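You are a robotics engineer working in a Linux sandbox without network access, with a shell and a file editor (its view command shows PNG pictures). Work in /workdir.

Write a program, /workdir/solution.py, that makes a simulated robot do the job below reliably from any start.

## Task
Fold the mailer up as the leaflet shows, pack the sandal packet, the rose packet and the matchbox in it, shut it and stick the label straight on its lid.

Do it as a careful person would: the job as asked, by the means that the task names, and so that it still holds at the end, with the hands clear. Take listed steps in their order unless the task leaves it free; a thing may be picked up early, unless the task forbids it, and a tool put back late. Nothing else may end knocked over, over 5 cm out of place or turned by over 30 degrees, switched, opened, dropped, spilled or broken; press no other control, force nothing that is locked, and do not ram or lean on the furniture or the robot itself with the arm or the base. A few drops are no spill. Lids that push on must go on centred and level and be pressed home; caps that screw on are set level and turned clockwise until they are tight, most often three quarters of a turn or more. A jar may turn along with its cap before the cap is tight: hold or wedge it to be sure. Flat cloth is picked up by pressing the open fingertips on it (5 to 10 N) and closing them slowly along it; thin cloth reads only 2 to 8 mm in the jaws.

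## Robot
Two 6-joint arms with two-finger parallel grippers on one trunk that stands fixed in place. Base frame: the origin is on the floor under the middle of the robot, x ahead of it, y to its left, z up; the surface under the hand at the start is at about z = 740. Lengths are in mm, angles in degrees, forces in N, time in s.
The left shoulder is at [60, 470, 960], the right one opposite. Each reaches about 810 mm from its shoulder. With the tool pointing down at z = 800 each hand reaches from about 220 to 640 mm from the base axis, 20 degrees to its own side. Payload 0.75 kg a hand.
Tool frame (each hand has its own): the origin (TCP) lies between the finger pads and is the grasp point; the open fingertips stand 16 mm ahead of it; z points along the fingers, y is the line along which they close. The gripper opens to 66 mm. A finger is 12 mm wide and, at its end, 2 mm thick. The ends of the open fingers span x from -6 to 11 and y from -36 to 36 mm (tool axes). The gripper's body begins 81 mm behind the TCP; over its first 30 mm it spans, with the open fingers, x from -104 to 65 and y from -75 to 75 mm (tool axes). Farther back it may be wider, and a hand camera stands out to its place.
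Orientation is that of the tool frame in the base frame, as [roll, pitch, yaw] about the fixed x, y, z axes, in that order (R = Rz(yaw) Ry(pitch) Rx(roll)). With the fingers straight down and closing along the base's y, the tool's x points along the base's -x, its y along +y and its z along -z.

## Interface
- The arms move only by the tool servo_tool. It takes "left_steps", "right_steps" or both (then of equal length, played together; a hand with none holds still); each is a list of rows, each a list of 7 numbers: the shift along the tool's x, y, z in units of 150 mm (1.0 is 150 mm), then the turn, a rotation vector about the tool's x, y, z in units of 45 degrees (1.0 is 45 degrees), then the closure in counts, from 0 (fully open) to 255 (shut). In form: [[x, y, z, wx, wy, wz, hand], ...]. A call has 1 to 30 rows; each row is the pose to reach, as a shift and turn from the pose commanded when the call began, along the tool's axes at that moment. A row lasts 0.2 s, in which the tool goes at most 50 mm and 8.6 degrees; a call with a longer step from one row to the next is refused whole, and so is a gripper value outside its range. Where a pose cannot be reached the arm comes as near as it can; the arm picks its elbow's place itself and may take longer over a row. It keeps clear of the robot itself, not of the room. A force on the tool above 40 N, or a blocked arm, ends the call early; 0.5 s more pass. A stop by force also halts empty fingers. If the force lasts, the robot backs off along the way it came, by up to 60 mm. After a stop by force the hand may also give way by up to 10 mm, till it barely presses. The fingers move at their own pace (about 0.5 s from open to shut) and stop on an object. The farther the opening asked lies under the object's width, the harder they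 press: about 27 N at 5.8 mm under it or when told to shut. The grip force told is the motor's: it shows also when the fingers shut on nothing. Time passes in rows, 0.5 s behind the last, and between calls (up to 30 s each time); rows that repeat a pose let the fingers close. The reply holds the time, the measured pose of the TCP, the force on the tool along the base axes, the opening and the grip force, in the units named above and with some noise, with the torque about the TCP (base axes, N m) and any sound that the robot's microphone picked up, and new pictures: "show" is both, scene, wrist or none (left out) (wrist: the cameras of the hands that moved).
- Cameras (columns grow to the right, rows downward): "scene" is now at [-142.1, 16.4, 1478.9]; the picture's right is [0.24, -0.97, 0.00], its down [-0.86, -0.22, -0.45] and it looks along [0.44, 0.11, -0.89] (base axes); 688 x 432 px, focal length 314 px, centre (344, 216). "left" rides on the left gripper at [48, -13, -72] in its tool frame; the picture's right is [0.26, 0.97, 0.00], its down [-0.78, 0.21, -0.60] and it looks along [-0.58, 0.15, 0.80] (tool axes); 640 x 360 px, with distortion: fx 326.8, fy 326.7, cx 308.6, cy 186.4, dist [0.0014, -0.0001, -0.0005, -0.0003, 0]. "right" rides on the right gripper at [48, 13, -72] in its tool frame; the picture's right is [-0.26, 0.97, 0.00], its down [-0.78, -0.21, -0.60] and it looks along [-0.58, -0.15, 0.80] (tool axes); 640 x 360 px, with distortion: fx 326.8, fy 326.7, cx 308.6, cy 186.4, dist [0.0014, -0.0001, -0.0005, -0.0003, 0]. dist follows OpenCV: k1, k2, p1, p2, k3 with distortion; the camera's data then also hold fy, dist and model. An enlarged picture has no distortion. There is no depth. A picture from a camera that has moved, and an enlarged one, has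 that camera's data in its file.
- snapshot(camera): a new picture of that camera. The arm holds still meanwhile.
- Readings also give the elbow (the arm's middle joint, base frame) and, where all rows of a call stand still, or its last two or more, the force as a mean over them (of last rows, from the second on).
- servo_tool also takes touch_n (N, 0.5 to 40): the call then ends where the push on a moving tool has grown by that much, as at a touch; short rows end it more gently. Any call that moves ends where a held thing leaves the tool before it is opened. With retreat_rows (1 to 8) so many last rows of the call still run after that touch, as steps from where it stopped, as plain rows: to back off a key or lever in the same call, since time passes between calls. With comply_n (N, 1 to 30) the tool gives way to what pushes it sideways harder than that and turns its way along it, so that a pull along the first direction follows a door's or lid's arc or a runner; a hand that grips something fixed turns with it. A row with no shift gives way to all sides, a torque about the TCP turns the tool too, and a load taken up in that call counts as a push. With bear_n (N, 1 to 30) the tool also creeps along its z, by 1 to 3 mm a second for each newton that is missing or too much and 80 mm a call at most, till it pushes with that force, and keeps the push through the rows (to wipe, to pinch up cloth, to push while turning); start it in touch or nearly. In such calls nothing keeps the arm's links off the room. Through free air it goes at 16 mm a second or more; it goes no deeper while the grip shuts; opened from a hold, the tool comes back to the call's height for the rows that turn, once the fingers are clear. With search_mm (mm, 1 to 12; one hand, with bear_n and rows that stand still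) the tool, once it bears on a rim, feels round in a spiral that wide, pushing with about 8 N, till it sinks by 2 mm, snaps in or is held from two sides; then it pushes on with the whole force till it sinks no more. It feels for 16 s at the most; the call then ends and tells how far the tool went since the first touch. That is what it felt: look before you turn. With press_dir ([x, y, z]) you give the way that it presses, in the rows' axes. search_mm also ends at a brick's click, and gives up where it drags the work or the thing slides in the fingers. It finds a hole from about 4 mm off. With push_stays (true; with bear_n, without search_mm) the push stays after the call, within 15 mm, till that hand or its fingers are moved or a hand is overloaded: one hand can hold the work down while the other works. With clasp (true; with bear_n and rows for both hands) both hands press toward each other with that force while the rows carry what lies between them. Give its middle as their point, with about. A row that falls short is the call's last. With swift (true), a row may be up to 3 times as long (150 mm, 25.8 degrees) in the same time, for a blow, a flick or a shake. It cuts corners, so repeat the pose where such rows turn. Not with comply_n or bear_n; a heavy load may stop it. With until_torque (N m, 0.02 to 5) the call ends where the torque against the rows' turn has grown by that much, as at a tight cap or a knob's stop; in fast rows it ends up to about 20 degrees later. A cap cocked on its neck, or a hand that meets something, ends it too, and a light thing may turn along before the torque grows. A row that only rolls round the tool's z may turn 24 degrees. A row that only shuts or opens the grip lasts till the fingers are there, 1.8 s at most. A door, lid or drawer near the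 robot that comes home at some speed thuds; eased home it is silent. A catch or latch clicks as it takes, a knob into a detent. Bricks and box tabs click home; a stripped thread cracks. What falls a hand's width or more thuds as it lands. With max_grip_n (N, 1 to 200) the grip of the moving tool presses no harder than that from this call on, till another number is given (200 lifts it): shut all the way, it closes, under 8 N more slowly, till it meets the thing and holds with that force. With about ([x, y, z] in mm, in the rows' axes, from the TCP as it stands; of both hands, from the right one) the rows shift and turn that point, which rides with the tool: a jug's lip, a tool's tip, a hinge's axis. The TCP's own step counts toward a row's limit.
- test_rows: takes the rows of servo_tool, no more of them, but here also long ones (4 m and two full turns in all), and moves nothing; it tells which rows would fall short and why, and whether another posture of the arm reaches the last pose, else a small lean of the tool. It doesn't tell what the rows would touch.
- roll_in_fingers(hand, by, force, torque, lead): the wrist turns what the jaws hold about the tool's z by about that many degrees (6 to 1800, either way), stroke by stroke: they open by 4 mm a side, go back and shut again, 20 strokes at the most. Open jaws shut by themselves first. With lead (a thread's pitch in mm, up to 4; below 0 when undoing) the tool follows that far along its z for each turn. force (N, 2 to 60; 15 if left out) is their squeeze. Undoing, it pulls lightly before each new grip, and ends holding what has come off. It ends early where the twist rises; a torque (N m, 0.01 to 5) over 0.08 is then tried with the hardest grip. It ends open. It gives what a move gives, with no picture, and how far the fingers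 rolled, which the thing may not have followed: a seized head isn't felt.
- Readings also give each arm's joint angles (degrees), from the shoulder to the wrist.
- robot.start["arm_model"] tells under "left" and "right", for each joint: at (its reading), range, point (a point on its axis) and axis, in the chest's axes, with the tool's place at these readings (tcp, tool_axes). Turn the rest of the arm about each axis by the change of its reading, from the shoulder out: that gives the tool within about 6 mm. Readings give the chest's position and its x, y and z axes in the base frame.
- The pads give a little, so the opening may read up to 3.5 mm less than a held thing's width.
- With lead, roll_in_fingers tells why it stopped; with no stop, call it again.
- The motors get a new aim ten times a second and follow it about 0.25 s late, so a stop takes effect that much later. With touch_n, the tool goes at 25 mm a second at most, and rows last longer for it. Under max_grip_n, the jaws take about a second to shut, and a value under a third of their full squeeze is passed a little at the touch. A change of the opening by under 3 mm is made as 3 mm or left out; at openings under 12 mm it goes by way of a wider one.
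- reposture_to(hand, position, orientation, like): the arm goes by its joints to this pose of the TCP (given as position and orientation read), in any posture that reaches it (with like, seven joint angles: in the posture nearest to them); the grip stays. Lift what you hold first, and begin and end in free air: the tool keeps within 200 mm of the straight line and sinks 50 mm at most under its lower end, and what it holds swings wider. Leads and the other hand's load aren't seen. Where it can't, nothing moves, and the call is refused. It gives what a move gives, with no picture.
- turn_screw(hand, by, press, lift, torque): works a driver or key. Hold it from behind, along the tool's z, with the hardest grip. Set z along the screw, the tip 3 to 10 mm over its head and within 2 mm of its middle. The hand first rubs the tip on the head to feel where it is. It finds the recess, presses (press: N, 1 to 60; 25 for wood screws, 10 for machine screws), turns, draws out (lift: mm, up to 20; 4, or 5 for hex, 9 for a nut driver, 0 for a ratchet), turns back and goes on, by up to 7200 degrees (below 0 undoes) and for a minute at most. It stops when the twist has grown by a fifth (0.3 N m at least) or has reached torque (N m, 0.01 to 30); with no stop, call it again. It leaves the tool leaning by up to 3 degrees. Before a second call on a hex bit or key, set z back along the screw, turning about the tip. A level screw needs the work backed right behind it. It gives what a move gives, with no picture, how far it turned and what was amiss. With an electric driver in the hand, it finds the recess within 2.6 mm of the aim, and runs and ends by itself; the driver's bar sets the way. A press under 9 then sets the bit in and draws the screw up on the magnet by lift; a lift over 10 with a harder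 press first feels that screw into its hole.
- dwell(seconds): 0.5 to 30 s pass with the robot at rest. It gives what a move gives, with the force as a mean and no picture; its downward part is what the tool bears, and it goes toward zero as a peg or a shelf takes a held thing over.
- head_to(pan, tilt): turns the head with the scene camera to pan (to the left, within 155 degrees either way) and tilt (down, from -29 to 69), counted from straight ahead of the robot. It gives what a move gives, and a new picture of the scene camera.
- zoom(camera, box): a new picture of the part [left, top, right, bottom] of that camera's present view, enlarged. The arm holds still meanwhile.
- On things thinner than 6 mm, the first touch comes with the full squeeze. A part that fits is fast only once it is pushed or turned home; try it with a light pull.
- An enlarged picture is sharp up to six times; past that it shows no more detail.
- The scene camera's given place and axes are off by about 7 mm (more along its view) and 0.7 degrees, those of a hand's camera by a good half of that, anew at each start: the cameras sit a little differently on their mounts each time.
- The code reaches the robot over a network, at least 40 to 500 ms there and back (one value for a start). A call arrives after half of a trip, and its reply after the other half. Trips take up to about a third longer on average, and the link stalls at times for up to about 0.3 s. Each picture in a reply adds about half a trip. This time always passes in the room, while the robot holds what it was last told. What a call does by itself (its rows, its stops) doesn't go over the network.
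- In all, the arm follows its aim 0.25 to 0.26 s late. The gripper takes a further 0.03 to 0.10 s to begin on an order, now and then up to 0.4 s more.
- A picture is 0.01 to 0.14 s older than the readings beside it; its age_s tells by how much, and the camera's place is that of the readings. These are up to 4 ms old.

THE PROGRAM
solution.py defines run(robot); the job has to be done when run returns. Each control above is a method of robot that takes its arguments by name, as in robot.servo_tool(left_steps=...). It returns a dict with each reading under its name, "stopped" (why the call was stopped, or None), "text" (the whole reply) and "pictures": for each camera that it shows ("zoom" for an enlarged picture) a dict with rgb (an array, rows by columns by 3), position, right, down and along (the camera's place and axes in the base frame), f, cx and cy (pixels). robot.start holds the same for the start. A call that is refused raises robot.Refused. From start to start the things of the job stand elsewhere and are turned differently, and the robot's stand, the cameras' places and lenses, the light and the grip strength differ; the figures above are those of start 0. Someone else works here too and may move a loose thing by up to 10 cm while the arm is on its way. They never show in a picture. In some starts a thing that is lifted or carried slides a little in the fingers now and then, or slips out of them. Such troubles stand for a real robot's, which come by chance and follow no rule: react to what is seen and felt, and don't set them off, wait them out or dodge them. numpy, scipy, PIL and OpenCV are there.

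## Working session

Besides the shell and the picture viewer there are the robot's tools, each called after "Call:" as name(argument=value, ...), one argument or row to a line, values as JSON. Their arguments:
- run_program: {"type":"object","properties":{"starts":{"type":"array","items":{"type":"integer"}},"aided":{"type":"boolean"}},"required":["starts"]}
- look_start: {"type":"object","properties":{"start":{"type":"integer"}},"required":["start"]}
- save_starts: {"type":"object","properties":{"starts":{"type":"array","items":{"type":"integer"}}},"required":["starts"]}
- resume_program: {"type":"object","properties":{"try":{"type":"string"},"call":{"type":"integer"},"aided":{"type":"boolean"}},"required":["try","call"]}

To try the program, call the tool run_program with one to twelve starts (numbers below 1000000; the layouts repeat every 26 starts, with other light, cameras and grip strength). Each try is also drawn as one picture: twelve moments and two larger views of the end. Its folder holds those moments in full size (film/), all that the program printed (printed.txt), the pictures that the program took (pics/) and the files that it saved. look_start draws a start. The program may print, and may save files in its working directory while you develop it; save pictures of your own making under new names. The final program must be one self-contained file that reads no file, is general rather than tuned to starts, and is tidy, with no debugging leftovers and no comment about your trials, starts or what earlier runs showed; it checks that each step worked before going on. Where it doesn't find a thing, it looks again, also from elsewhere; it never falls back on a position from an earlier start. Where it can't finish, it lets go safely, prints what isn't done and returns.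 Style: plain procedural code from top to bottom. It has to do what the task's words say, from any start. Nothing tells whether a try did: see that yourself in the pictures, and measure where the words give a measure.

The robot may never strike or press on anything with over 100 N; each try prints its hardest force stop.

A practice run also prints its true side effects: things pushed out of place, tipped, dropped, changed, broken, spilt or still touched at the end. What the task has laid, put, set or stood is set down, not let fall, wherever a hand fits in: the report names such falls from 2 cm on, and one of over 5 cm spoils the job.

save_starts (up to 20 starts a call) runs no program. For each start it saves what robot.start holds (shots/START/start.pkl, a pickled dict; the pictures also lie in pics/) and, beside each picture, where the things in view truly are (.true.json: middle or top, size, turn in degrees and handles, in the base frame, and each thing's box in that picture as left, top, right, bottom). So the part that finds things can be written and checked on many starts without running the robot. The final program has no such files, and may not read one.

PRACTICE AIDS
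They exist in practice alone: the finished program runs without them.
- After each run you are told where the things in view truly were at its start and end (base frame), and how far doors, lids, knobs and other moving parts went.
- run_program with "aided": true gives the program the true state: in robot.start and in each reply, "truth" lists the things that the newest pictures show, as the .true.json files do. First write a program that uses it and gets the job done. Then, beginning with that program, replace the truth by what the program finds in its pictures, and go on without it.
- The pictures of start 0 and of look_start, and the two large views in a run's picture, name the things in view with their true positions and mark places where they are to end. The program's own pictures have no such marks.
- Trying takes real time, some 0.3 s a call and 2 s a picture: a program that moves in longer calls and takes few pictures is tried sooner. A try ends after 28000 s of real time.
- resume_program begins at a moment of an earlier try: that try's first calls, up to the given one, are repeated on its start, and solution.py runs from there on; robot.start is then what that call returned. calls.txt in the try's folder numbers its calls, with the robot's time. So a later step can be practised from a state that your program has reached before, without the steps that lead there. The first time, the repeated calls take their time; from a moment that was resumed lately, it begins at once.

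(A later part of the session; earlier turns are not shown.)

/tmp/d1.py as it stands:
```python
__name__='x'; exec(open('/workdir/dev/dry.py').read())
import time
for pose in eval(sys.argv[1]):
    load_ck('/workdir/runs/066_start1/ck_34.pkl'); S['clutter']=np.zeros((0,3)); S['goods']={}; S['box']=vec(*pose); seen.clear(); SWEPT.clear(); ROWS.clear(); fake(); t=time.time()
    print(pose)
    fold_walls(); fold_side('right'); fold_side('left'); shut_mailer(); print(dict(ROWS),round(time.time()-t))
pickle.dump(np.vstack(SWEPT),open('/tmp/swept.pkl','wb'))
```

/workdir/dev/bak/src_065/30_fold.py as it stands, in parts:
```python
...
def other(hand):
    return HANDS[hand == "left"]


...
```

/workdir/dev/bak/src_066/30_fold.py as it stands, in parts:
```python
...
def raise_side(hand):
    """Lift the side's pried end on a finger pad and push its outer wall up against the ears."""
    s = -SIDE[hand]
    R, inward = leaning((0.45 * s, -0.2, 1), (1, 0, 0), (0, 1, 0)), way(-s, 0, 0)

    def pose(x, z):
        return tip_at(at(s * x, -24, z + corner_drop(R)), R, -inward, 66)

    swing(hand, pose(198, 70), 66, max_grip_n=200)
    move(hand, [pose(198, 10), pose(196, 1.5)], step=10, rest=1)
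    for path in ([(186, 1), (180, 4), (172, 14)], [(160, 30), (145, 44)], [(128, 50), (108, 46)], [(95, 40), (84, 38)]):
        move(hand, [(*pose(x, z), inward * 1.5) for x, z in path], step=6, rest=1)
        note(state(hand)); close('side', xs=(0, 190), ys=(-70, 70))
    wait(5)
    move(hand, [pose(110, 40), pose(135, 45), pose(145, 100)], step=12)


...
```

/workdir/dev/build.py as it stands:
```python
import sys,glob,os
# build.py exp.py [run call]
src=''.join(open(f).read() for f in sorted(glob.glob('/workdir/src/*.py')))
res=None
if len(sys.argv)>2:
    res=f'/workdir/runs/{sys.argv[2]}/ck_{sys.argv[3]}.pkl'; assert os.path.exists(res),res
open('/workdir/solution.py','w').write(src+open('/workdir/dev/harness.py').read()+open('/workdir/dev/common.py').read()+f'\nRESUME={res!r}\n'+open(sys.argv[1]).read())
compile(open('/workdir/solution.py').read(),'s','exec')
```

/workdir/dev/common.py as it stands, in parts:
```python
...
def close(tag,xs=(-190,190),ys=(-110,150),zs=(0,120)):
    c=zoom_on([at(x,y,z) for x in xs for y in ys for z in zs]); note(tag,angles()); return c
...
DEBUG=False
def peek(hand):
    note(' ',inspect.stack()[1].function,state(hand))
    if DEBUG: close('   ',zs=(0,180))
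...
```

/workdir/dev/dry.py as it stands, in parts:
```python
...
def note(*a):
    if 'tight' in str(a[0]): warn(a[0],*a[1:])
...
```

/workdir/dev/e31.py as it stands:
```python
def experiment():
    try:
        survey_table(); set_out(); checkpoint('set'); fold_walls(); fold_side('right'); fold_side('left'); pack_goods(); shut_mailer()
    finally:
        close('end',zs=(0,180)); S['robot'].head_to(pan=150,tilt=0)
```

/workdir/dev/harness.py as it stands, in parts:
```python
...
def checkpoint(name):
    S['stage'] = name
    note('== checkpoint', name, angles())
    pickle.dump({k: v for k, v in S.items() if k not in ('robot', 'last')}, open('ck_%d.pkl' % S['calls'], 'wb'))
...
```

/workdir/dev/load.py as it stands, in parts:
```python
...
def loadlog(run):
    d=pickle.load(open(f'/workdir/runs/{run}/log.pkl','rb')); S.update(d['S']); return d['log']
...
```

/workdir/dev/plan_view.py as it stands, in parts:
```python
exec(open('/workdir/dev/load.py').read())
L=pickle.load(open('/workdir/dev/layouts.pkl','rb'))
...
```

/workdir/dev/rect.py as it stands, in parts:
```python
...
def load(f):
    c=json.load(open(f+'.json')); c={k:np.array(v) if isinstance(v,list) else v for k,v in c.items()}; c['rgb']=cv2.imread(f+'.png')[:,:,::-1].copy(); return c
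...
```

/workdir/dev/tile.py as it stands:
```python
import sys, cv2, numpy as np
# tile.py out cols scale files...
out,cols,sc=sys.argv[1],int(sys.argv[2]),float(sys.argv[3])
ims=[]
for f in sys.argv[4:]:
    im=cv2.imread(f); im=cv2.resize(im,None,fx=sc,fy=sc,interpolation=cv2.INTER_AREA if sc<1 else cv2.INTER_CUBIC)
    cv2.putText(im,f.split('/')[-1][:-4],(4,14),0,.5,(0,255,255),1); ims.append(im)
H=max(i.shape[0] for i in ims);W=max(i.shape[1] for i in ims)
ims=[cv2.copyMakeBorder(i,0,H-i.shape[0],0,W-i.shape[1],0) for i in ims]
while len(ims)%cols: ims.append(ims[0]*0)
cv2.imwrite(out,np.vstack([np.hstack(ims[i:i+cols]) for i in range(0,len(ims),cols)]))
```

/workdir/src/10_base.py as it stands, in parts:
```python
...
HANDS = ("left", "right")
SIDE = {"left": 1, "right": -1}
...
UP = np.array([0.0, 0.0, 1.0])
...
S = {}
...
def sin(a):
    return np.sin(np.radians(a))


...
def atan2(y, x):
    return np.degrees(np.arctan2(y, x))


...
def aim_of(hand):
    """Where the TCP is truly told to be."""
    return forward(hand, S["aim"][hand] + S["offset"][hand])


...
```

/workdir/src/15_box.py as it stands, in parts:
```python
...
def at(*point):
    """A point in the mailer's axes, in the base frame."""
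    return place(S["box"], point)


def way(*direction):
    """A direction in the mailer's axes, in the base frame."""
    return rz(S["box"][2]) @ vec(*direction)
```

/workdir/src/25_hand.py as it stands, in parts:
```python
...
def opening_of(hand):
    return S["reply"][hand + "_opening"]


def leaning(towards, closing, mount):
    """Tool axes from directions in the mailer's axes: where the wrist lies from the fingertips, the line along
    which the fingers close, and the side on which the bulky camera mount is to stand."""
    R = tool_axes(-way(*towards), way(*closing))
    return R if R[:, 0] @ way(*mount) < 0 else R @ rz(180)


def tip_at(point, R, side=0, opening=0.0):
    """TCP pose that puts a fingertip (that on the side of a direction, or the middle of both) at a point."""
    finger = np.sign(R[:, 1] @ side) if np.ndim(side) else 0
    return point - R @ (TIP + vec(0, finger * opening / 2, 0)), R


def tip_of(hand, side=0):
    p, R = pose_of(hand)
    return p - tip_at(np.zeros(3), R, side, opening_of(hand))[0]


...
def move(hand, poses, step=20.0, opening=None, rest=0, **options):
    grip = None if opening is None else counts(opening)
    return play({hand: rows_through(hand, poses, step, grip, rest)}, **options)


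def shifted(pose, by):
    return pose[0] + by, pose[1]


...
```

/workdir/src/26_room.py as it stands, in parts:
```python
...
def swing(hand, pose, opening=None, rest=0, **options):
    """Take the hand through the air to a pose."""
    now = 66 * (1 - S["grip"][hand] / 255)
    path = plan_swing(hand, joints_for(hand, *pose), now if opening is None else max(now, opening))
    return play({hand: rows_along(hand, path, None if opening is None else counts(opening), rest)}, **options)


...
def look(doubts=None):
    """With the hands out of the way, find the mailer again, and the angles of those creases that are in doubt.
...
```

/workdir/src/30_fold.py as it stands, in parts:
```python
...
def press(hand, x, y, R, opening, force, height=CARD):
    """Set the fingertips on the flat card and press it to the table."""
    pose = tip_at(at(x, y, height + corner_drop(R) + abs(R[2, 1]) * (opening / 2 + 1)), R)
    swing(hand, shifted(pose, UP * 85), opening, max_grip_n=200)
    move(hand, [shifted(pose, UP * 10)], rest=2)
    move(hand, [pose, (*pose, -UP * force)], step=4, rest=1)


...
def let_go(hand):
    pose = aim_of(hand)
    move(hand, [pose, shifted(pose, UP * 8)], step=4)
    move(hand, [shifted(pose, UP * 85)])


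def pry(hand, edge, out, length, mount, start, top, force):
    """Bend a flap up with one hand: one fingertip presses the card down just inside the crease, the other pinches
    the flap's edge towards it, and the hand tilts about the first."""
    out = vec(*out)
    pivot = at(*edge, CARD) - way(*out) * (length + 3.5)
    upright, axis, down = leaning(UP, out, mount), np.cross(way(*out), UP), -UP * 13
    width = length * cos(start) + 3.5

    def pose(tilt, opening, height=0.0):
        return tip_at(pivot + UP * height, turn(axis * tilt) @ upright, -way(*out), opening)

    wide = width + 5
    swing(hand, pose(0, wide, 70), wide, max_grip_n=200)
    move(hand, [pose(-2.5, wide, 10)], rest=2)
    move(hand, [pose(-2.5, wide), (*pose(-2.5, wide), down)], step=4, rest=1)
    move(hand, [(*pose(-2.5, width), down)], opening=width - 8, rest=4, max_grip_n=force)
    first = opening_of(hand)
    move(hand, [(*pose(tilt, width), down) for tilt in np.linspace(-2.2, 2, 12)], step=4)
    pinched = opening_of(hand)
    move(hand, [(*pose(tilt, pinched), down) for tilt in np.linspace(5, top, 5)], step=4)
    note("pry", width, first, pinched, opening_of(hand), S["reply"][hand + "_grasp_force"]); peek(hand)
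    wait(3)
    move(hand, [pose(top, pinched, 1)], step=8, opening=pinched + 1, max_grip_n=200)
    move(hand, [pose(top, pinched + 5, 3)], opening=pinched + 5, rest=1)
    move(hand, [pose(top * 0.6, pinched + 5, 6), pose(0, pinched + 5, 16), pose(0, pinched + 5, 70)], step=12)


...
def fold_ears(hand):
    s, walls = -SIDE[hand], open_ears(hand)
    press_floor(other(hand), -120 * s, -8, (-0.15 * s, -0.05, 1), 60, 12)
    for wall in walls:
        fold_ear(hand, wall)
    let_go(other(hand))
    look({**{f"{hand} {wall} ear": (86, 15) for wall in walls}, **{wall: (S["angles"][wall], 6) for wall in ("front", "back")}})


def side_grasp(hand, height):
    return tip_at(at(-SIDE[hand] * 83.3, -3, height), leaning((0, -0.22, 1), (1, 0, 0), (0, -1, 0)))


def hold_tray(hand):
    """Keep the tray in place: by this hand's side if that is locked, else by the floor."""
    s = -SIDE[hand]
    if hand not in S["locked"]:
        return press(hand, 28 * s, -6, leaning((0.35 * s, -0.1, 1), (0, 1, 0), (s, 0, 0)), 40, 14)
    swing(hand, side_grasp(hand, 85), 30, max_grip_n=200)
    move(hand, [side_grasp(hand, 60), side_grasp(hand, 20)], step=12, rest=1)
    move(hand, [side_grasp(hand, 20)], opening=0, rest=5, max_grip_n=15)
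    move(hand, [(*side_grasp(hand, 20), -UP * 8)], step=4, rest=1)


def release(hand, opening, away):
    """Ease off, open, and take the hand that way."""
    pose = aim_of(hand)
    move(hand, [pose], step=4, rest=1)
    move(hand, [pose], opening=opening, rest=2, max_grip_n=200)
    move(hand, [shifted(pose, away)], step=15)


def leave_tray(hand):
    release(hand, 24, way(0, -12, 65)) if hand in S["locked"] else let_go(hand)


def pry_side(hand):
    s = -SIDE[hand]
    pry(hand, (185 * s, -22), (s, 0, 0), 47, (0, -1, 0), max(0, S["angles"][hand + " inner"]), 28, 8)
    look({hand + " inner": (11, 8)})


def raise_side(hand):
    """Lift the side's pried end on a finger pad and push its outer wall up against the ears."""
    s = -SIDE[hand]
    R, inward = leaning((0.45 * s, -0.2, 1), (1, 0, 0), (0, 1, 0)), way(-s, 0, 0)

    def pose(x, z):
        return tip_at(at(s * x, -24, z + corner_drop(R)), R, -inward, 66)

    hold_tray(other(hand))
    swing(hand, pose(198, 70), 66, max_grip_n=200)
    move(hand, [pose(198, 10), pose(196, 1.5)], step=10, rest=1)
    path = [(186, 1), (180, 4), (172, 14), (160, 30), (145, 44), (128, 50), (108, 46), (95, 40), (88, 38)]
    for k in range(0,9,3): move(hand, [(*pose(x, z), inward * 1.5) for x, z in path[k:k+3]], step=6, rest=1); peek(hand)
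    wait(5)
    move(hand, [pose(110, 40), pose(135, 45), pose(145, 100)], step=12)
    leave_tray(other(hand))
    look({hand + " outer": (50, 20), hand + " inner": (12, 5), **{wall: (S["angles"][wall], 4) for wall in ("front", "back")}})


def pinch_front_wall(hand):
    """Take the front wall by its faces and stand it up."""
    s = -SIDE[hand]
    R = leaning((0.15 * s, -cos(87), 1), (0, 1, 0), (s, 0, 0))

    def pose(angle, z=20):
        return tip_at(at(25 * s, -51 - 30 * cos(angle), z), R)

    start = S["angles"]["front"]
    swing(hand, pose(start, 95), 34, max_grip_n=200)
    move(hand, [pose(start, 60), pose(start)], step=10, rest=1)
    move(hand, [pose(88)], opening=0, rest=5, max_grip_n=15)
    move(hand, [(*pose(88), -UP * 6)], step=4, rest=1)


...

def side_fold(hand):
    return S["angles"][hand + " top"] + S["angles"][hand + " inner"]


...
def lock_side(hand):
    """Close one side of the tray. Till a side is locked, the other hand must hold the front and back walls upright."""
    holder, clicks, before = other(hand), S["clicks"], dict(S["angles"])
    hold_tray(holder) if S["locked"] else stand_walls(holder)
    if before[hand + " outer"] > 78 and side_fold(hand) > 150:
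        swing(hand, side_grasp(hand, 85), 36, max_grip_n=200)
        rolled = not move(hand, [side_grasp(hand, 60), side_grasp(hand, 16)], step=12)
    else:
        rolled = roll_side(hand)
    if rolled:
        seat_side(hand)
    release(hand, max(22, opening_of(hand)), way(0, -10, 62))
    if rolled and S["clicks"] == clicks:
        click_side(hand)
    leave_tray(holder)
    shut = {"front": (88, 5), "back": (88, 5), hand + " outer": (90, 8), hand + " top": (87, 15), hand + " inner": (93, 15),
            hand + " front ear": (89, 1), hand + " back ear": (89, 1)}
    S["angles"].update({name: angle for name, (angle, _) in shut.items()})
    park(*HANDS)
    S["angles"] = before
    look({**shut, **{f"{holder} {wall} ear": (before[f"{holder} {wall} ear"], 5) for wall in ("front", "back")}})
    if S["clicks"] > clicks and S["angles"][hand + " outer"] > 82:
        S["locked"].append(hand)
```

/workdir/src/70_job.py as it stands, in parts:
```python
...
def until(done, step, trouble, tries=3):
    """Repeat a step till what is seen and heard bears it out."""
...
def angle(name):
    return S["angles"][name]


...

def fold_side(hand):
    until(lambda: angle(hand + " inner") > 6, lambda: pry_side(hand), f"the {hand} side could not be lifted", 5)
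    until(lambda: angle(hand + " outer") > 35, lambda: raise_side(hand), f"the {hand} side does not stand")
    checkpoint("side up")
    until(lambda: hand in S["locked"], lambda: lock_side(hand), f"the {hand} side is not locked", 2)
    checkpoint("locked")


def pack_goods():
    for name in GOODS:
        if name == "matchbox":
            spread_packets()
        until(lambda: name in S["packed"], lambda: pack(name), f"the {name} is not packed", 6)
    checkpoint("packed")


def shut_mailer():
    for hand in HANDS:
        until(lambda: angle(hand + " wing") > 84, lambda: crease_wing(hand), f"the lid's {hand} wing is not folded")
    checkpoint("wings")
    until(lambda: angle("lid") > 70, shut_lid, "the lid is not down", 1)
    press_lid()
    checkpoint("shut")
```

```bash
cd /workdir; R=$(ls -d runs/* | tail -1); echo $R; cut -c1-200 $R/notes.txt; ls $R/pics | grep zoom.png | tr '\n' ' '
```

```text
runs/069_start13
[200] pry 50.5 44.2 44.2 43.8 7.0
[200]   pry l tip [-158.4  -22.1   13.2] lag [ 4.2 -0.  -1.2] F [-11.   -7.9  19.2] o43.8
[201]     [360, -16, 741] y-92 t0 F=88 B=88 eLF=80 eLB=71 oL=0 tL=0 iL=30 lid=0 tuck=0 wL=0
[207] look [0.93] [367.8 -18.4 -91.4] li=13
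[214]   raise_side l tip [-140.8  -26.1   30.1] lag [-1.  -0.5 -2. ] F [-0.7  0.3 -6. ] o65.9
[215]     [362, -21, 741] y-92 t0 eLF=82 eRF=89 eLB=71 eRB=89 oL=6 oR=90 tL=6 tR=94 iL=20 iR=87
[216]   raise_side l tip [-98.8 -26.2  64.6] lag [ 1.  -0.3 -0.5] F [-8.5 -5.3  0.3] o65.9
[217]     [361, -21, 744] y-91 t2 eLF=82 eRF=90 eLB=71 eRB=90 oL=15 oR=90 tL=46 tR=95 iL=37 iR=86
[218]   raise_side l tip [-55.7 -28.5  54.9] lag [-2.   2.  -2.8] F [-8.1 -5.3  1.8] o65.9
[219]     [361, -21, 741] y-91 t0 F=88 eLF=85 eRF=89 eLB=77 eRB=89 oL=1 oR=90 tR=95 iR=86 wR=0
[227] look [0.81, 0.78] [367.3 -16.1 -90.8] front=88? back=86? lo=-29? li=9(16)
[234]   raise_side l tip [-138.8  -28.1   30.6] lag [-3.   1.6 -2.5] F [-0.3 -0.5 -5. ] o65.9
[235]     [361, -19, 741] y-91 t0 eLF=82 eRF=90 eLB=77 eRB=90 oL=1 oR=90 tL=47 tR=94 iL=16 iR=86
[236]   raise_side l tip [-96.3 -27.9  66.2] lag [-1.5  1.4 -2.2] F [-7.1 -6.1  1.6] o65.9
[237]     [361, -19, 741] y-91 t0 eLF=82 eRF=90 eLB=77 eRB=90 oL=9 oR=90 tL=69 tR=94 iL=22 iR=86
[238]   raise_side l tip [-55.6 -29.1  54.5] lag [-2.1  2.5 -2.4] F [-6.5 -4.9  1.5] o65.9
[239]     [361, -19, 741] y-91 t0 F=88 eLF=84 eRF=90 eLB=77 eRB=90 oL=1 oR=90 tR=94 iR=86 wR=0
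[247] look [0.77, 0.79] [368.  -13.8 -90.4] front=88? back=86? lo=-32? li=9(16)
[254]   raise_side l tip [-139.3  -27.8   30.8] lag [-2.4  1.3 -2.8] F [ 0.5 -1.1 -7.1] o65.9
[255]     [362, -16, 741] y-91 t0 eLF=82 eRF=89 eLB=77 eRB=89 oL=1 oR=90 tL=49 tR=94 iL=17 iR=86
[256]   raise_side l tip [-96.2 -28.6  66.1] lag [-1.6  2.1 -2.1] F [-6.9 -5.5  1.6] o65.9
[257]     [362, -16, 742] y-91 t1 eLF=82 eRF=90 eLB=77 eRB=90 oL=9 oR=90 tL=71 tR=94 iL=22 iR=86
[258]   raise_side l tip [-55.9 -28.4  55. ] lag [-1.8  1.9 -3. ] F [-7.8 -5.   0.5] o65.9
[259]     [362, -16, 741] y-91 t0 F=88 eLF=85 eRF=89 eLB=77 eRB=89 oL=2 oR=90 tR=94 iR=86 wR=0
[267] look [0.82, 0.78] [370.1 -11.1 -90.4] front=88? back=86? lo=45? li=14(16)
[267] == checkpoint side up [364, -14, 741] y-91 t0 iL=17 wR=0
[274]   roll_side l tip [-80.   -5.4  73.1] lag [-1.   2.4  0.4] F [-8.7 -4.8  1.1] o46.1
[275]     [364, -14, 741] y-91 t0 eLF=82 eRF=90 eLB=77 eRB=90 oL=2 oR=90 tR=94 iL=17 iR=87 wL=0
[276]   roll_side l tip [-76.5  -3.2  36.4] lag [2.7 0.2 0.9] F [2.2 0.5 3. ] o43.0
[277]     [364, -14, 741] y-91 t0 eLF=82 eRF=90 eLB=77 eRB=90 oL=2 oR=90 tL=50 tR=94 iL=17 iR=87
[278]   roll_side l tip [-88.6  -1.2  11.8] lag [ 4.1 -1.8  1.7] F [ 8.6  5.9 -5.1] o8.6
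[279]     [364, -14, 741] y-91 t0 eLF=82 eRF=90 eLB=73 eRB=90 oL=2 oR=90 tL=50 tR=94 iL=17 iR=87
[281]   seat_side l tip [-78.5  -1.   10.4] lag [-4.6 -1.8 -3.3] F [3.3 1.4 4. ] o1.8
[282]     [363, -14, 741] y-90 t0 eLF=95 eRF=89 eLB=73 eRB=89 oL=2 oR=90 tL=50 tR=94 iL=17 iR=86
[290]   click_side l tip [-84.   -2.6  49.2] lag [ 0.8 -0.3  0.8] F [3.3 2.3 6.9] o15.7
[291]     [363, -14, 741] y-91 t0 eLF=82 eRF=90 eLB=73 eRB=90 oL=2 oR=90 tR=94 iL=17 iR=86 wL=0
[292]   click_side l tip [-84.2  -2.4  49.1] lag [ 1.  -0.5  0.9] F [ 2.1  1.9 10.7] o15.7
[293]     [363, -14, 741] y-91 t0 eLF=82 eRF=90 eLB=73 eRB=90 oL=2 oR=90 tR=94 iL=17 iR=86 wL=0
[294]   click_side l tip [-84.5  -2.4  49.2] lag [ 1.3 -0.6  0.8] F [ 4.9  4.  14.1] o15.7
[295]     [363, -14, 741] y-91 t0 eLF=82 eRF=90 eLB=73 eRB=90 oL=2 oR=90 tR=94 iL=17 iR=86 wL=-1
[296]   click_side l tip [-84.7  -2.4  49.2] lag [ 1.5 -0.6  0.8] F [ 1.8  1.8 16.4] o15.7
[297]     [363, -14, 741] y-91 t0 eLF=82 eRF=90 eLB=73 eRB=90 oL=2 oR=90 tR=94 iL=17 iR=86 wL=-1
[298]   click_side l tip [-85.1  -2.1  49. ] lag [ 1.8 -0.8  1. ] F [-0.8 -0.9 19.5] o15.7
[299]     [363, -14, 741] y-91 t0 eLF=82 eRF=90 eLB=73 eRB=90 oL=2 oR=90 tR=94 iL=17 iR=86 wL=-1
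[300]   click_side l tip [-85.2  -1.5  49. ] lag [ 1.9 -1.4  1. ] F [-1.1 -0.4 21.9] o15.7
[301]     [363, -14, 741] y-91 t0 eLF=82 eRF=90 eLB=73 eRB=90 oL=2 oR=90 tR=94 iL=17 iR=86 wL=-1
[309] look [0.79, 0.92] [369.4  -9.7 -89.9] front=90? back=86? lo=7? lt=24? li=41(16) rfe=89? rbe=89?
[316]   roll_side l tip [-75.   -4.4  62.3] lag [-0.1  1.4 -0.2] F [-10.1  -5.8   1.8] o45.8
[317]     [363, -12, 741] y-90 t0 eLF=82 eRF=89 eLB=73 eRB=89 oL=2 oR=90 tR=94 iL=17 iR=87 wL=0
[318]   roll_side l tip [-76.8  -3.9  34.7] lag [2.9 0.8 1.5] F [0.9 1.  2.8] o42.7
[319]     [363, -12, 741] y-90 t0 eLF=82 eRF=89 eLB=73 eRB=89 oL=2 oR=90 tL=50 tR=94 iL=17 iR=87
[320]   roll_side l tip [-88.8  -1.2  11.9] lag [ 4.4 -1.8  1.6] F [ 8.8  4.5 -4.3] o8.8
[321]     [363, -12, 741] y-90 t0 eLF=82 eRF=89 eLB=73 eRB=89 oL=2 oR=90 tL=50 tR=94 iL=17 iR=87
[323]   seat_side l tip [-80.3  -1.5  10.8] lag [-2.8 -1.3 -3.7] F [-7.2 -4.8  6.1] o1.8
[324]     [362, -12, 741] y-90 t0 eLF=94 eRF=90 eLB=73 eRB=89 oL=2 oR=90 tL=50 tR=94 iL=17 iR=86
[332]   click_side l tip [-84.1  -3.9  49.5] lag [0.8 0.9 0.6] F [2.4 1.  7.3] o15.7
[333]     [362, -12, 741] y-90 t0 eLF=82 eRF=90 eLB=73 eRB=89 oL=2 oR=90 tR=94 iL=17 iR=86 wL=0
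[334]   click_side l tip [-84.5  -3.7  49.5] lag [1.2 0.7 0.6] F [2.1 1.4 9.7] o15.7
[335]     [362, -12, 741] y-90 t0 eLF=82 eRF=90 eLB=73 eRB=89 oL=2 oR=90 tR=94 iL=17 iR=86 wL=-1
[336]   click_side l tip [-84.6  -3.5  49.5] lag [1.3 0.5 0.6] F [-4.3 -2.3 12.9] o15.7
[337]     [362, -12, 741] y-90 t0 eLF=82 eRF=90 eLB=73 eRB=89 oL=2 oR=90 tR=94 iL=17 iR=86 wL=-1
[338]   click_side l tip [-85.1  -2.8  49.1] lag [ 1.7 -0.1  0.9] F [-1.2 -1.3 14.9] o15.7
[339]     [362, -12, 741] y-90 t0 eLF=82 eRF=90 eLB=73 eRB=89 oL=2 oR=90 tR=94 iL=17 iR=86 wL=-1
[340]   click_side l tip [-85.5  -2.7  49.2] lag [ 2.1 -0.2  0.8] F [-6.  -3.7 18.3] o15.7
[341]     [362, -12, 741] y-90 t0 eLF=82 eRF=90 eLB=73 eRB=89 oL=2 oR=90 tR=94 iL=17 iR=86 wL=-2
[342]   click_side l tip [-85.8  -2.3  48.9] lag [ 2.5 -0.6  1.1] F [ 3.1  1.7 21. ] o15.7
[343]     [362, -12, 741] y-90 t0 eLF=82 eRF=90 eLB=73 eRB=89 oL=2 oR=90 tR=94 iL=17 iR=86 wL=-2
[351] look [0.77, 0.93] [370.5  -6.9 -89.7] front=91? back=86? lo=4? lt=30? li=38(16) rfe=89? rbe=89?
[352] end [364, -10, 741] y-90 t0 iL=17 wR=0
[353] FAILED the left side is not locked
234_zoom.png 242_zoom.png 248_zoom.png 257_zoom.png 259_zoom.png 261_zoom.png 270_zoom.png 278_zoom.png 280_zoom.png 282_zoom.png 291_zoom.png 299_zoom.png 302_zoom.png 304_zoom.png 312_zoom.png 321_zoom.png 323_zoom.png 325_zoom.png 328_zoom.png 338_zoom.png 340_zoom.png 342_zoom.png 344_zoom.png 346_zoom.png 348_zoom.png 356_zoom.png 365_zoom.png 367_zoom.png 369_zoom.png 372_zoom.png 382_zoom.png 384_zoom.png 386_zoom.png 388_zoom.png 390_zoom.png 392_zoom.png 400_zoom.png 401_zoom.png 
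```

```bash
cd /workdir
python3 - <<'E'
def sub(f,a,b,n=1):
    s=open(f).read(); assert a in s,(f,a); open(f,'w').write(s.replace(a,b))
f='src/30_fold.py'
s=open(f).read()
a=s.index("    wide = width + 5\n"); b=s.index('    note("pry"')
s=s[:a]+'''    wide = width + 5
    swing(hand, pose(0, wide, 70), wide, max_grip_n=200)
    move(hand, [pose(3, wide, 10)], rest=2)
    move(hand, [pose(3, wide), (*pose(3, wide), down)], step=4, rest=2)
    on_card = tip_of(hand, -way(*out))[2]
    move(hand, [(*pose(-1.6, wide), down), (*pose(-6, wide, wide * sin(4.4)), down)], step=3, rest=2)
    level = atan2(tip_of(hand, way(*out))[2] - on_card, wide)
    move(hand, [(*pose(level, wide), down), (*pose(level + 0.4, wide), down)], step=3, rest=1)
    move(hand, [(*pose(level + 0.4, width), down)], opening=width - 8, rest=6, max_grip_n=force)
    pinched = opening_of(hand)
    move(hand, [(*pose(tilt, pinched), down) for tilt in np.linspace(level + 4, top, 5)], step=4)
'''+s[b:].replace('width, first, pinched','level, width, pinched')
a=s.index("def side_grasp"); b=s.index("def pry_side")
blk=s[a:b]
s=s[:a]+s[b:]
s=s.replace('''def pinch_front_wall(hand):''','''def release(hand, opening, away):
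    """Ease off, open, and take the hand that way."""
    pose = aim_of(hand)
    move(hand, [pose], step=4, rest=1)
    move(hand, [pose], opening=opening, rest=2, max_grip_n=200)
    move(hand, [shifted(pose, away)], step=15)


def pinch_front_wall(hand):''')
s=s.replace('''def side_fold(hand):''','''def side_grasp(hand, height):
    return tip_at(at(-SIDE[hand] * 83.3, -3, height), leaning((0, -0.22, 1), (1, 0, 0), (0, -1, 0)))


def hold_side(hand):
    """Keep the tray in place by a side that is locked."""
    swing(hand, side_grasp(hand, 85), 30, max_grip_n=200)
    move(hand, [side_grasp(hand, 60), side_grasp(hand, 20)], step=12, rest=1)
    move(hand, [side_grasp(hand, 20)], opening=0, rest=5, max_grip_n=15)
    move(hand, [(*side_grasp(hand, 20), -UP * 8)], step=4, rest=1)


def side_fold(hand):''')
s=s.replace("    hold_tray(other(hand))\n","    press(other(hand), -28 * s, -6, leaning((-0.35 * s, -0.1, 1), (0, 1, 0), (-s, 0, 0)), 40, 14)\n")
s=s.replace("leave_tray(other(hand))","let_go(other(hand))").replace("hold_tray(holder) if","hold_side(holder) if").replace("    leave_tray(holder)\n","""    release(holder, 24, way(0, -12, 65)) if S["locked"] else let_go(holder)\n""")
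s=s.replace('''(88, 38)]
    for k in range(0,9,3): move(hand, [(*pose(x, z), inward * 1.5) for x, z in path[k:k+3]], step=6, rest=1); peek(hand)
''','''(84, 38)]
    move(hand, [(*pose(x, z), inward * 1.5) for x, z in path], step=6, rest=1)
    peek(hand)
''')
s=s.replace('''hand + " inner": (12, 5), **''','''hand + " top": (2, 4), hand + " inner": (12, 5), **''')
s=s.replace('''look({**shut, **{f"{holder} {wall} ear": (before[f"{holder} {wall} ear"], 5) for wall in ("front", "back")}})''','''look({**shut, **{f"{holder} {name}": (before[f"{holder} {name}"], 4) for name in ("front ear", "back ear", "outer")}})''')
open(f,'w').write(s)
f='src/70_job.py'
s=open(f).read()
a=s.index("def fold_side"); b=s.index("def pack_goods")
s=s[:a]+'''def raise_sides():
    for hand in HANDS:
        until(lambda: angle(hand + " inner") > 6, lambda: pry_side(hand), f"the {hand} side could not be lifted", 5)
        until(lambda: angle(hand + " outer") > 35, lambda: raise_side(hand), f"the {hand} side does not stand")
        checkpoint("side up")


def lock_sides():
    for hand in HANDS[::-1]:
        until(lambda: hand in S["locked"], lambda: lock_side(hand), f"the {hand} side is not locked", 2)
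        checkpoint("locked")


'''+s[b:]
open(f,'w').write(s)
E
sed -i "s/fold_side('right'); fold_side('left')/raise_sides(); lock_sides()/" dev/e31.py /tmp/d1.py
cat > dev/e32.py <<'E'
def experiment():
    global DEBUG
    try:
        raise_sides(); DEBUG=True; lock_sides(); DEBUG=False; pack_goods(); shut_mailer()
    finally:
        close('end',zs=(0,180)); S['robot'].head_to(pan=150,tilt=0) if 'DRY' not in globals() else 0
E
python3 dev/build.py dev/e32.py 068_start1 186; python3 /tmp/d1.py "[(352,-12,-90)]"
```

```text
(352, -12, -90)
  pry<pry_front_wall<fold_walls left plate 1.4
  roll_side<lock_side<lock_sides hands 3.4
{'rows': 2308, 'calls': 223} 3
```

Call:
resume_program(
  try="068_start1",
  call=186,
  aided=true,
)

```text
start 1: the program ran to its end; ended at 913 s after 168 calls; force stops 0; side effects: none; picture: runs/070_start1/film.png
truly, at the start (base frame, mm): mailer middle [351.0, -5.0, 741.0], turned -79.0 degrees; sandal packet middle [302.0, -263.0, 751.0], turned 172.0 degrees; mailer inside top [354.0, -5.0, 742.0], turned -79.0 degrees; rose packet middle [577.0, -246.0, 751.0], turned 127.0 degrees; matchbox middle [412.0, -234.0, 748.0], turned 70.0 degrees; label middle [487.0, 286.0, 815.0], turned -90.0 degrees; mailer left outer wall middle [329.0, 103.0, 741.0], turned to -0.0 degrees (shut 90.0, open 0.0); mailer left wall top middle [324.0, 128.0, 741.0], turned to -0.0 degrees (shut 90.0, open 0.0); mailer left back ear middle [402.0, 112.0, 741.0], turned to 0.0 degrees (shut 90.0, open 0.0); mailer left front ear middle [258.0, 84.0, 741.0], turned to -0.0 degrees (shut 90.0, open 0.0); mailer left inner wall middle [319.0, 154.0, 741.0], turned to 0.0 degrees (shut 90.0, open 0.0); mailer back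 wall middle [424.0, 9.0, 741.0], turned to -0.0 degrees (shut 90.0, open 0.0); mailer front wall middle [277.0, -20.0, 741.0], turned to 0.0 degrees (shut 90.0, open 0.0); mailer left lid wing middle [480.0, 117.0, 741.0], turned to 0.0 degrees (shut 90.0, open 0.0); mailer lid middle [497.0, 23.0, 741.0], turned to -0.0 degrees (shut 90.0, open 0.0); mailer right outer wall middle [372.0, -113.0, 741.0], turned to -0.0 degrees (shut 90.0, open 0.0)
truly, at the end (base frame, mm): mailer middle [358.0, -11.0, 741.0], turned -86.0 degrees; sandal packet middle [485.0, -289.0, 751.0], turned -60.0 degrees; mailer inside top [362.0, -11.0, 742.0], turned -86.0 degrees; rose packet middle [577.0, -246.0, 751.0], turned 127.0 degrees; matchbox middle [412.0, -234.0, 748.0], turned 70.0 degrees; label middle [487.0, 286.0, 815.0], turned -90.0 degrees; purple pot middle [330.0, -436.0, 762.0], turned -90.0 degrees; green pot middle [330.0, -360.0, 762.0], turned -90.0 degrees; red pot middle [330.0, -512.0, 762.0], turned -90.0 degrees; yellow pot middle [330.0, -588.0, 762.0], turned -90.0 degrees; short divider middle [515.0, -395.0, 761.0], turned 0.0 degrees; short divider middle [515.0, -431.0, 761.0], turned 0.0 degrees; long divider middle [515.0, -359.0, 761.0], turned 0.0 degrees; label feeder middle [530.0, 286.0, 777.0], turned -90.0 degrees; mailer right lid wing middle [416.0, -102.0, 841.0], turned to -0.0 degrees (shut 90.0, open 0.0); mailer left lid wing middle [403.0, 87.0, 841.0], turned to -0.6 degrees (shut 90.0, open 0.0)
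truly, parts that move: mailer left outer wall turns from 90 (shut) to 0 (open) degrees: -0 at the start, -0.6 to 96.6 on the way, 89.4 at the end; mailer left wall top turns from 90 (shut) to 0 (open) degrees: -0 at the start, -0 to 88.9 on the way, 88 at the end; mailer left back ear turns from 90 (shut) to 0 (open) degrees: 0 at the start, 0 to 148.6 on the way, 89.4 at the end; mailer left front ear turns from 90 (shut) to 0 (open) degrees: -0 at the start, -0.1 to 145.5 on the way, 89.4 at the end; mailer left inner wall turns from 90 (shut) to 0 (open) degrees: 0 at the start, 0 to 101 on the way, 91.1 at the end; mailer back wall turns from 90 (shut) to 0 (open) degrees: -0 at the start, -0 to 100.8 on the way, 89.4 at the end; mailer front wall turns from 90 (shut) to 0 (open) degrees: 0 at the start, -6.2 to 136.1 on the way, 89.4 at the end; mailer left lid wing turns from 90 (shut) to 0 (open) degrees: 0 at the start, -0.6 to 0 on the way, -0.6 at the end
FAILED the left side is not locked
```

```bash
cd /workdir; R=$(ls -d runs/* | tail -1); echo $R; cut -c1-200 $R/notes.txt
```

```text
runs/070_start1
[193] pry -1.53 50.5 51.6 41.1 0.1
[193]   pry l tip [-157.2  -22.1   11. ] lag [-0.1  0.1  2.6] F [-0.2  0.2 11.3] o41.1
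[199] look [0.85] [354.4 -11.1 -87.1] li=5?
[206] pry -2.0 50.34 51.6 48.6 5.1
[206]   pry l tip [-158.4  -22.    13.1] lag [1.  0.  0.6] F [-12.   -6.   17.6] o48.6
[212] look [0.85, 0.85] [354.8 -15.6 -86.3] li=9?
[218]   raise_side l tip [-53.  -25.8  54.8] lag [-0.7 -0.7 -2.7] F [-11.1  -4.    3.4] o65.7
[225] look [0.86] [355.1 -15.2 -86.2] front=73? back=59? lo=54? lt=1? li=11
[225] == checkpoint side up [352, -16, 741] y-87 t0 iL=11 iR=9
[225] == checkpoint side up [352, -16, 741] y-87 t0 iL=11 iR=9
[232]   stand_walls l tip [-83.7  26.1  48.5] lag [-1.   2.1  0.2] F [1.3 0.6 8.9] o42.6
[233]     [354, -16, 741] y-87 t0 F=86 eLF=86 eRF=84 eLB=88 oL=53 oR=51 tL=1 tR=1 iL=11 wL=0
[235]   stand_walls l tip [-87.2   7.3  42. ] lag [ 2.6 -2.7  0.8] F [ 5.6  5.7 11.8] o41.7
[236]     [354, -16, 741] y-87 t0 F=86 eLF=86 eRF=84 eLB=82 eRB=86 oL=43 oR=51 tL=1 iL=11 wL=0
[243]   roll_side r tip [81.6 -3.  74. ] lag [-0.6 -0.  -0.5] F [ 9.  -5.9  1.9] o45.6
[244]     [353, -16, 741] y-87 t0 eLF=85 eRF=90 eLB=80 oL=38 oR=90 tL=1 tR=31 iL=11 iR=23 wL=0
[245]   roll_side r tip [76.3 -2.5 36.1] lag [-2.4 -0.5  1.2] F [ 0.6 -1.8  4.5] o42.0
[246]     [353, -16, 741] y-87 t0 eLF=85 eRF=89 eLB=80 eRB=91 oL=37 oR=86 tL=1 tR=85 iL=11 iR=37
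[247]   !! stopped in row 16 (right hand): the held thing left the tool; the commanded pose is now the measured one
[248]   roll_side r tip [83.2 -0.9 16.5] lag [ 1.  -2.  -2.9] F [ 0.1 -1.  -0.3] o7.8
[249]     [353, -16, 742] y-86 t1 eLF=83 eRF=89 eLB=80 eRB=89 oL=40 oR=89 tL=1 tR=82 iL=11 iR=98
[251]   seat_side r tip [82.8  1.5 12. ] lag [ 0.4 -4.3 -5. ] F [ 3.9 -0.5  6.5] o6.3
[252]     [354, -15, 741] y-86 t0 eLF=83 eRF=90 eLB=81 eRB=90 oL=40 oR=90 tL=1 tR=85 iL=11 iR=95
[260]   click_side r tip [85.3 -2.9 50. ] lag [-2.1 -0.1  0.1] F [-2.3  1.9  8. ] o16.2
[261]     [354, -16, 741] y-85 t0 eLF=83 eRF=89 eLB=81 eRB=89 oL=40 oR=89 tL=1 tR=86 iL=11 iR=93
[262]   click_side r tip [85.4 -2.9 50. ] lag [-2.2 -0.1  0.1] F [-3.   4.  11.1] o16.2
[263]     [354, -16, 741] y-85 t0 eLF=83 eRF=89 eLB=81 eRB=89 oL=40 oR=89 tL=1 tR=88 iL=11 iR=92
[264]   sound heard click
[264]   click_side r tip [85.4 -2.9 50. ] lag [-2.2 -0.1  0.1] F [-0.9  1.  13.1] o15.9
[265]     [354, -16, 741] y-85 t0 eLF=83 eRF=89 eLB=81 eRB=89 oL=39 oR=89 tL=1 tR=88 iL=11 iR=91
[272] look [0.96] [357.1 -14.9 -85. ] front=88? back=85? ro=89? rt=83? ri=93? lfe=86? lbe=84? lo=42?
[272] == checkpoint locked [354, -16, 741] y-85 t0 iL=11 wR=0
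[279]   roll_side l tip [-82.1  -4.7  72.6] lag [1.  1.8 0.9] F [-12.1  -4.4   1.3] o45.3
[280]     [354, -17, 741] y-85 t0 eLF=90 eRF=90 eRB=90 oL=90 oR=90 tL=16 tR=89 iL=40 iR=91 wL=0
[281]   roll_side l tip [-75.3  -3.1  36.5] lag [1.5 0.2 0.7] F [ 1.8 -0.5  3.8] o42.6
[282]     [354, -17, 741] y-85 t0 eLF=89 eRF=90 eLB=89 eRB=90 oL=86 oR=90 tL=72 tR=89 iL=49 iR=91
[283]   !! stopped in row 15 (left hand): the held thing left the tool; the commanded pose is now the measured one
[285]   roll_side l tip [-85.   -2.   14.5] lag [ 0.8 -0.9 -1. ] F [10.8  4.4 -3.7] o9.0
[286]     [354, -16, 741] y-85 t0 eLF=89 eRF=90 eLB=89 eRB=89 oL=90 oR=90 tL=80 tR=90 iL=100 iR=91
[288]   seat_side l tip [-82.9   0.7  11.1] lag [-0.3 -3.6 -4.1] F [-4.4 -1.6  7.4] o6.9
[289]     [355, -16, 741] y-86 t0 eLF=90 eRF=89 eLB=90 eRB=89 oL=90 oR=90 tL=80 tR=91 iL=100 iR=90
[297]   click_side l tip [-84.3  -3.5  50.2] lag [ 1.1  0.5 -0.1] F [0.2 0.9 6.3] o15.3
[298]     [354, -16, 741] y-86 t0 eLF=89 eRF=89 eLB=89 eRB=89 oL=89 oR=90 tL=83 tR=91 iL=96 iR=90
[299]   click_side l tip [-84.3  -3.6  49.8] lag [1.1 0.6 0.3] F [1.4 0.2 8.1] o15.3
[300]     [354, -16, 741] y-86 t0 eLF=89 eRF=89 eLB=89 eRB=89 oL=89 oR=90 tL=86 tR=91 iL=93 iR=90
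[301]   click_side l tip [-84.4  -3.6  49.8] lag [1.2 0.6 0.3] F [ 0.6  1.  13. ] o15.3
[302]     [354, -16, 741] y-86 t0 eLF=89 eRF=89 eLB=89 eRB=89 oL=89 oR=90 tL=86 tR=91 iL=93 iR=90
[303]   click_side l tip [-84.4  -3.7  49.8] lag [1.2 0.7 0.3] F [ 1.4  0.8 16.2] o15.3
[304]     [354, -16, 741] y-86 t0 eLF=89 eRF=89 eLB=89 eRB=89 oL=89 oR=90 tL=86 tR=91 iL=93 iR=90
[305]   click_side l tip [-84.5  -3.7  49.7] lag [1.3 0.7 0.3] F [ 1.1  1.2 17.9] o15.0
[306]     [354, -16, 741] y-86 t0 eLF=89 eRF=89 eLB=89 eRB=89 oL=89 oR=90 tL=87 tR=91 iL=92 iR=90
[307]   click_side l tip [-84.5  -3.7  49.7] lag [1.3 0.7 0.3] F [ 8.5  5.7 22.4] o15.0
[308]     [354, -16, 741] y-86 t0 eLF=89 eRF=89 eLB=89 eRB=89 oL=89 oR=90 tL=89 tR=91 iL=91 iR=90
[316] look [0.96] [360.4 -12.5 -85.6] front=89? back=87? lo=89? lt=82? li=93? rfe=89? rbe=89? ro=89?
[324]   seat_side l tip [-84.   -5.2  10.1] lag [ 0.7  2.2 -3.1] F [-4.9 -1.5  6.9] o6.3
[325]     [356, -13, 741] y-86 t0 eLF=90 eRF=89 eLB=90 eRB=89 oL=90 oR=90 tL=89 tR=91 iL=92 iR=90
[333]   click_side l tip [-83.9  -2.3  50.1] lag [ 0.7 -0.7 -0. ] F [1.5 0.2 8. ] o16.2
[334]     [356, -13, 741] y-86 t0 eLF=89 eRF=89 eLB=89 eRB=89 oL=90 oR=90 tL=88 tR=91 iL=91 iR=90
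[335]   click_side l tip [-84.   -2.4  50. ] lag [ 0.8 -0.6  0.1] F [ 7.   3.9 11.6] o16.2
[336]     [356, -13, 741] y-86 t0 eLF=89 eRF=89 eLB=89 eRB=89 oL=89 oR=90 tL=88 tR=91 iL=91 iR=90
[337]   click_side l tip [-84.1  -2.5  50. ] lag [ 0.9 -0.5  0. ] F [ 0.6  0.9 12.1] o15.9
[338]     [356, -14, 741] y-86 t0 eLF=89 eRF=89 eLB=89 eRB=89 oL=89 oR=90 tL=88 tR=91 iL=91 iR=90
[339]   click_side l tip [-85.2  -3.   49.9] lag [ 1.9 -0.   0.1] F [-2.7 -1.7 17.7] o16.2
[340]     [356, -13, 741] y-86 t0 eLF=89 eRF=89 eLB=89 eRB=89 oL=89 oR=90 tL=88 tR=91 iL=91 iR=90
[341]   click_side l tip [-85.6  -2.8  49.8] lag [ 2.3 -0.3  0.2] F [ 1.8  0.6 19.7] o16.2
[342]     [356, -14, 741] y-86 t0 eLF=89 eRF=89 eLB=89 eRB=89 oL=89 oR=90 tL=88 tR=91 iL=91 iR=90
[343]   click_side l tip [-85.8  -2.9  49.8] lag [ 2.4 -0.2  0.2] F [ 0.4  0.2 21. ] o16.2
[344]     [356, -14, 741] y-86 t0 eLF=89 eRF=89 eLB=89 eRB=89 oL=89 oR=90 tL=88 tR=91 iL=91 iR=90
[352] look [0.96] [361.4 -10.4 -85.6] front=89? back=88? lo=89? lt=82? li=93? rfe=89? rbe=89? ro=89?
[353] end [358, -11, 741] y-86 t0 wL=-1 wR=0
[354] FAILED the left side is not locked
```

```bash
cd /workdir && cat > /tmp/a.py <<'E'
exec(open('/workdir/dev/load.py').read())
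log=loadlog('070_start1')
for e in log:
    r=e['reply']
    if 'click' in r.get('text','') or 'heard' in r: print(e['n'],e['name'],r.get('heard'),r['text'][:100].replace('\n','|'))
for e in log:
    if e['n'] in (261,263,265,272,300,306,308,316,344,352):
        print(e['n'],{t['name'][7:]:t['now'] for t in e['reply'].get('truth',[]) if 'now' in t and 'ear' not in t['name'] and 'wing' not in t['name']})
E
python3 /tmp/a.py; python3 dev/tile.py view/a.png 2 0.9 $(ls runs/070_start1/pics/*zoom.png | tail -2)
```

```text
264 servo_tool click clock: 729.3|left_position: [347.4, 72.3, 797.3]|left_orientation: [173.9, 16.0, 93.5]|left_wrist_fo
261 {'right wall top': 86.2, 'right inner wall': 92.9, 'right outer wall': 89.4, 'left wall top': 1.3, 'left outer wall': 39.6, 'left inner wall': 11.2}
263 {'right wall top': 87.5, 'right outer wall': 89.4, 'right inner wall': 91.6, 'left wall top': 1.3, 'left outer wall': 39.6, 'left inner wall': 11.2}
265 {'right wall top': 88.5, 'right outer wall': 89.3, 'right inner wall': 90.7, 'left wall top': 1.3, 'left outer wall': 39.4, 'left inner wall': 11.2}
272 {'left inner wall': 11.2}
300 {'right inner wall': 89.7, 'right outer wall': 89.5, 'right wall top': 90.8, 'left wall top': 86.0, 'left inner wall': 93.1, 'left outer wall': 89.3}
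306 {'right inner wall': 89.7, 'right outer wall': 89.5, 'right wall top': 90.8, 'left wall top': 87.2, 'left inner wall': 92.0, 'left outer wall': 89.3}
308 {'right inner wall': 89.7, 'right outer wall': 89.5, 'right wall top': 90.8, 'left wall top': 88.6, 'left inner wall': 90.6, 'left outer wall': 89.3}
316 {}
344 {'right inner wall': 89.5, 'right outer wall': 89.5, 'right wall top': 91.1, 'left wall top': 88.0, 'left outer wall': 89.4, 'left inner wall': 91.1}
352 {}
```

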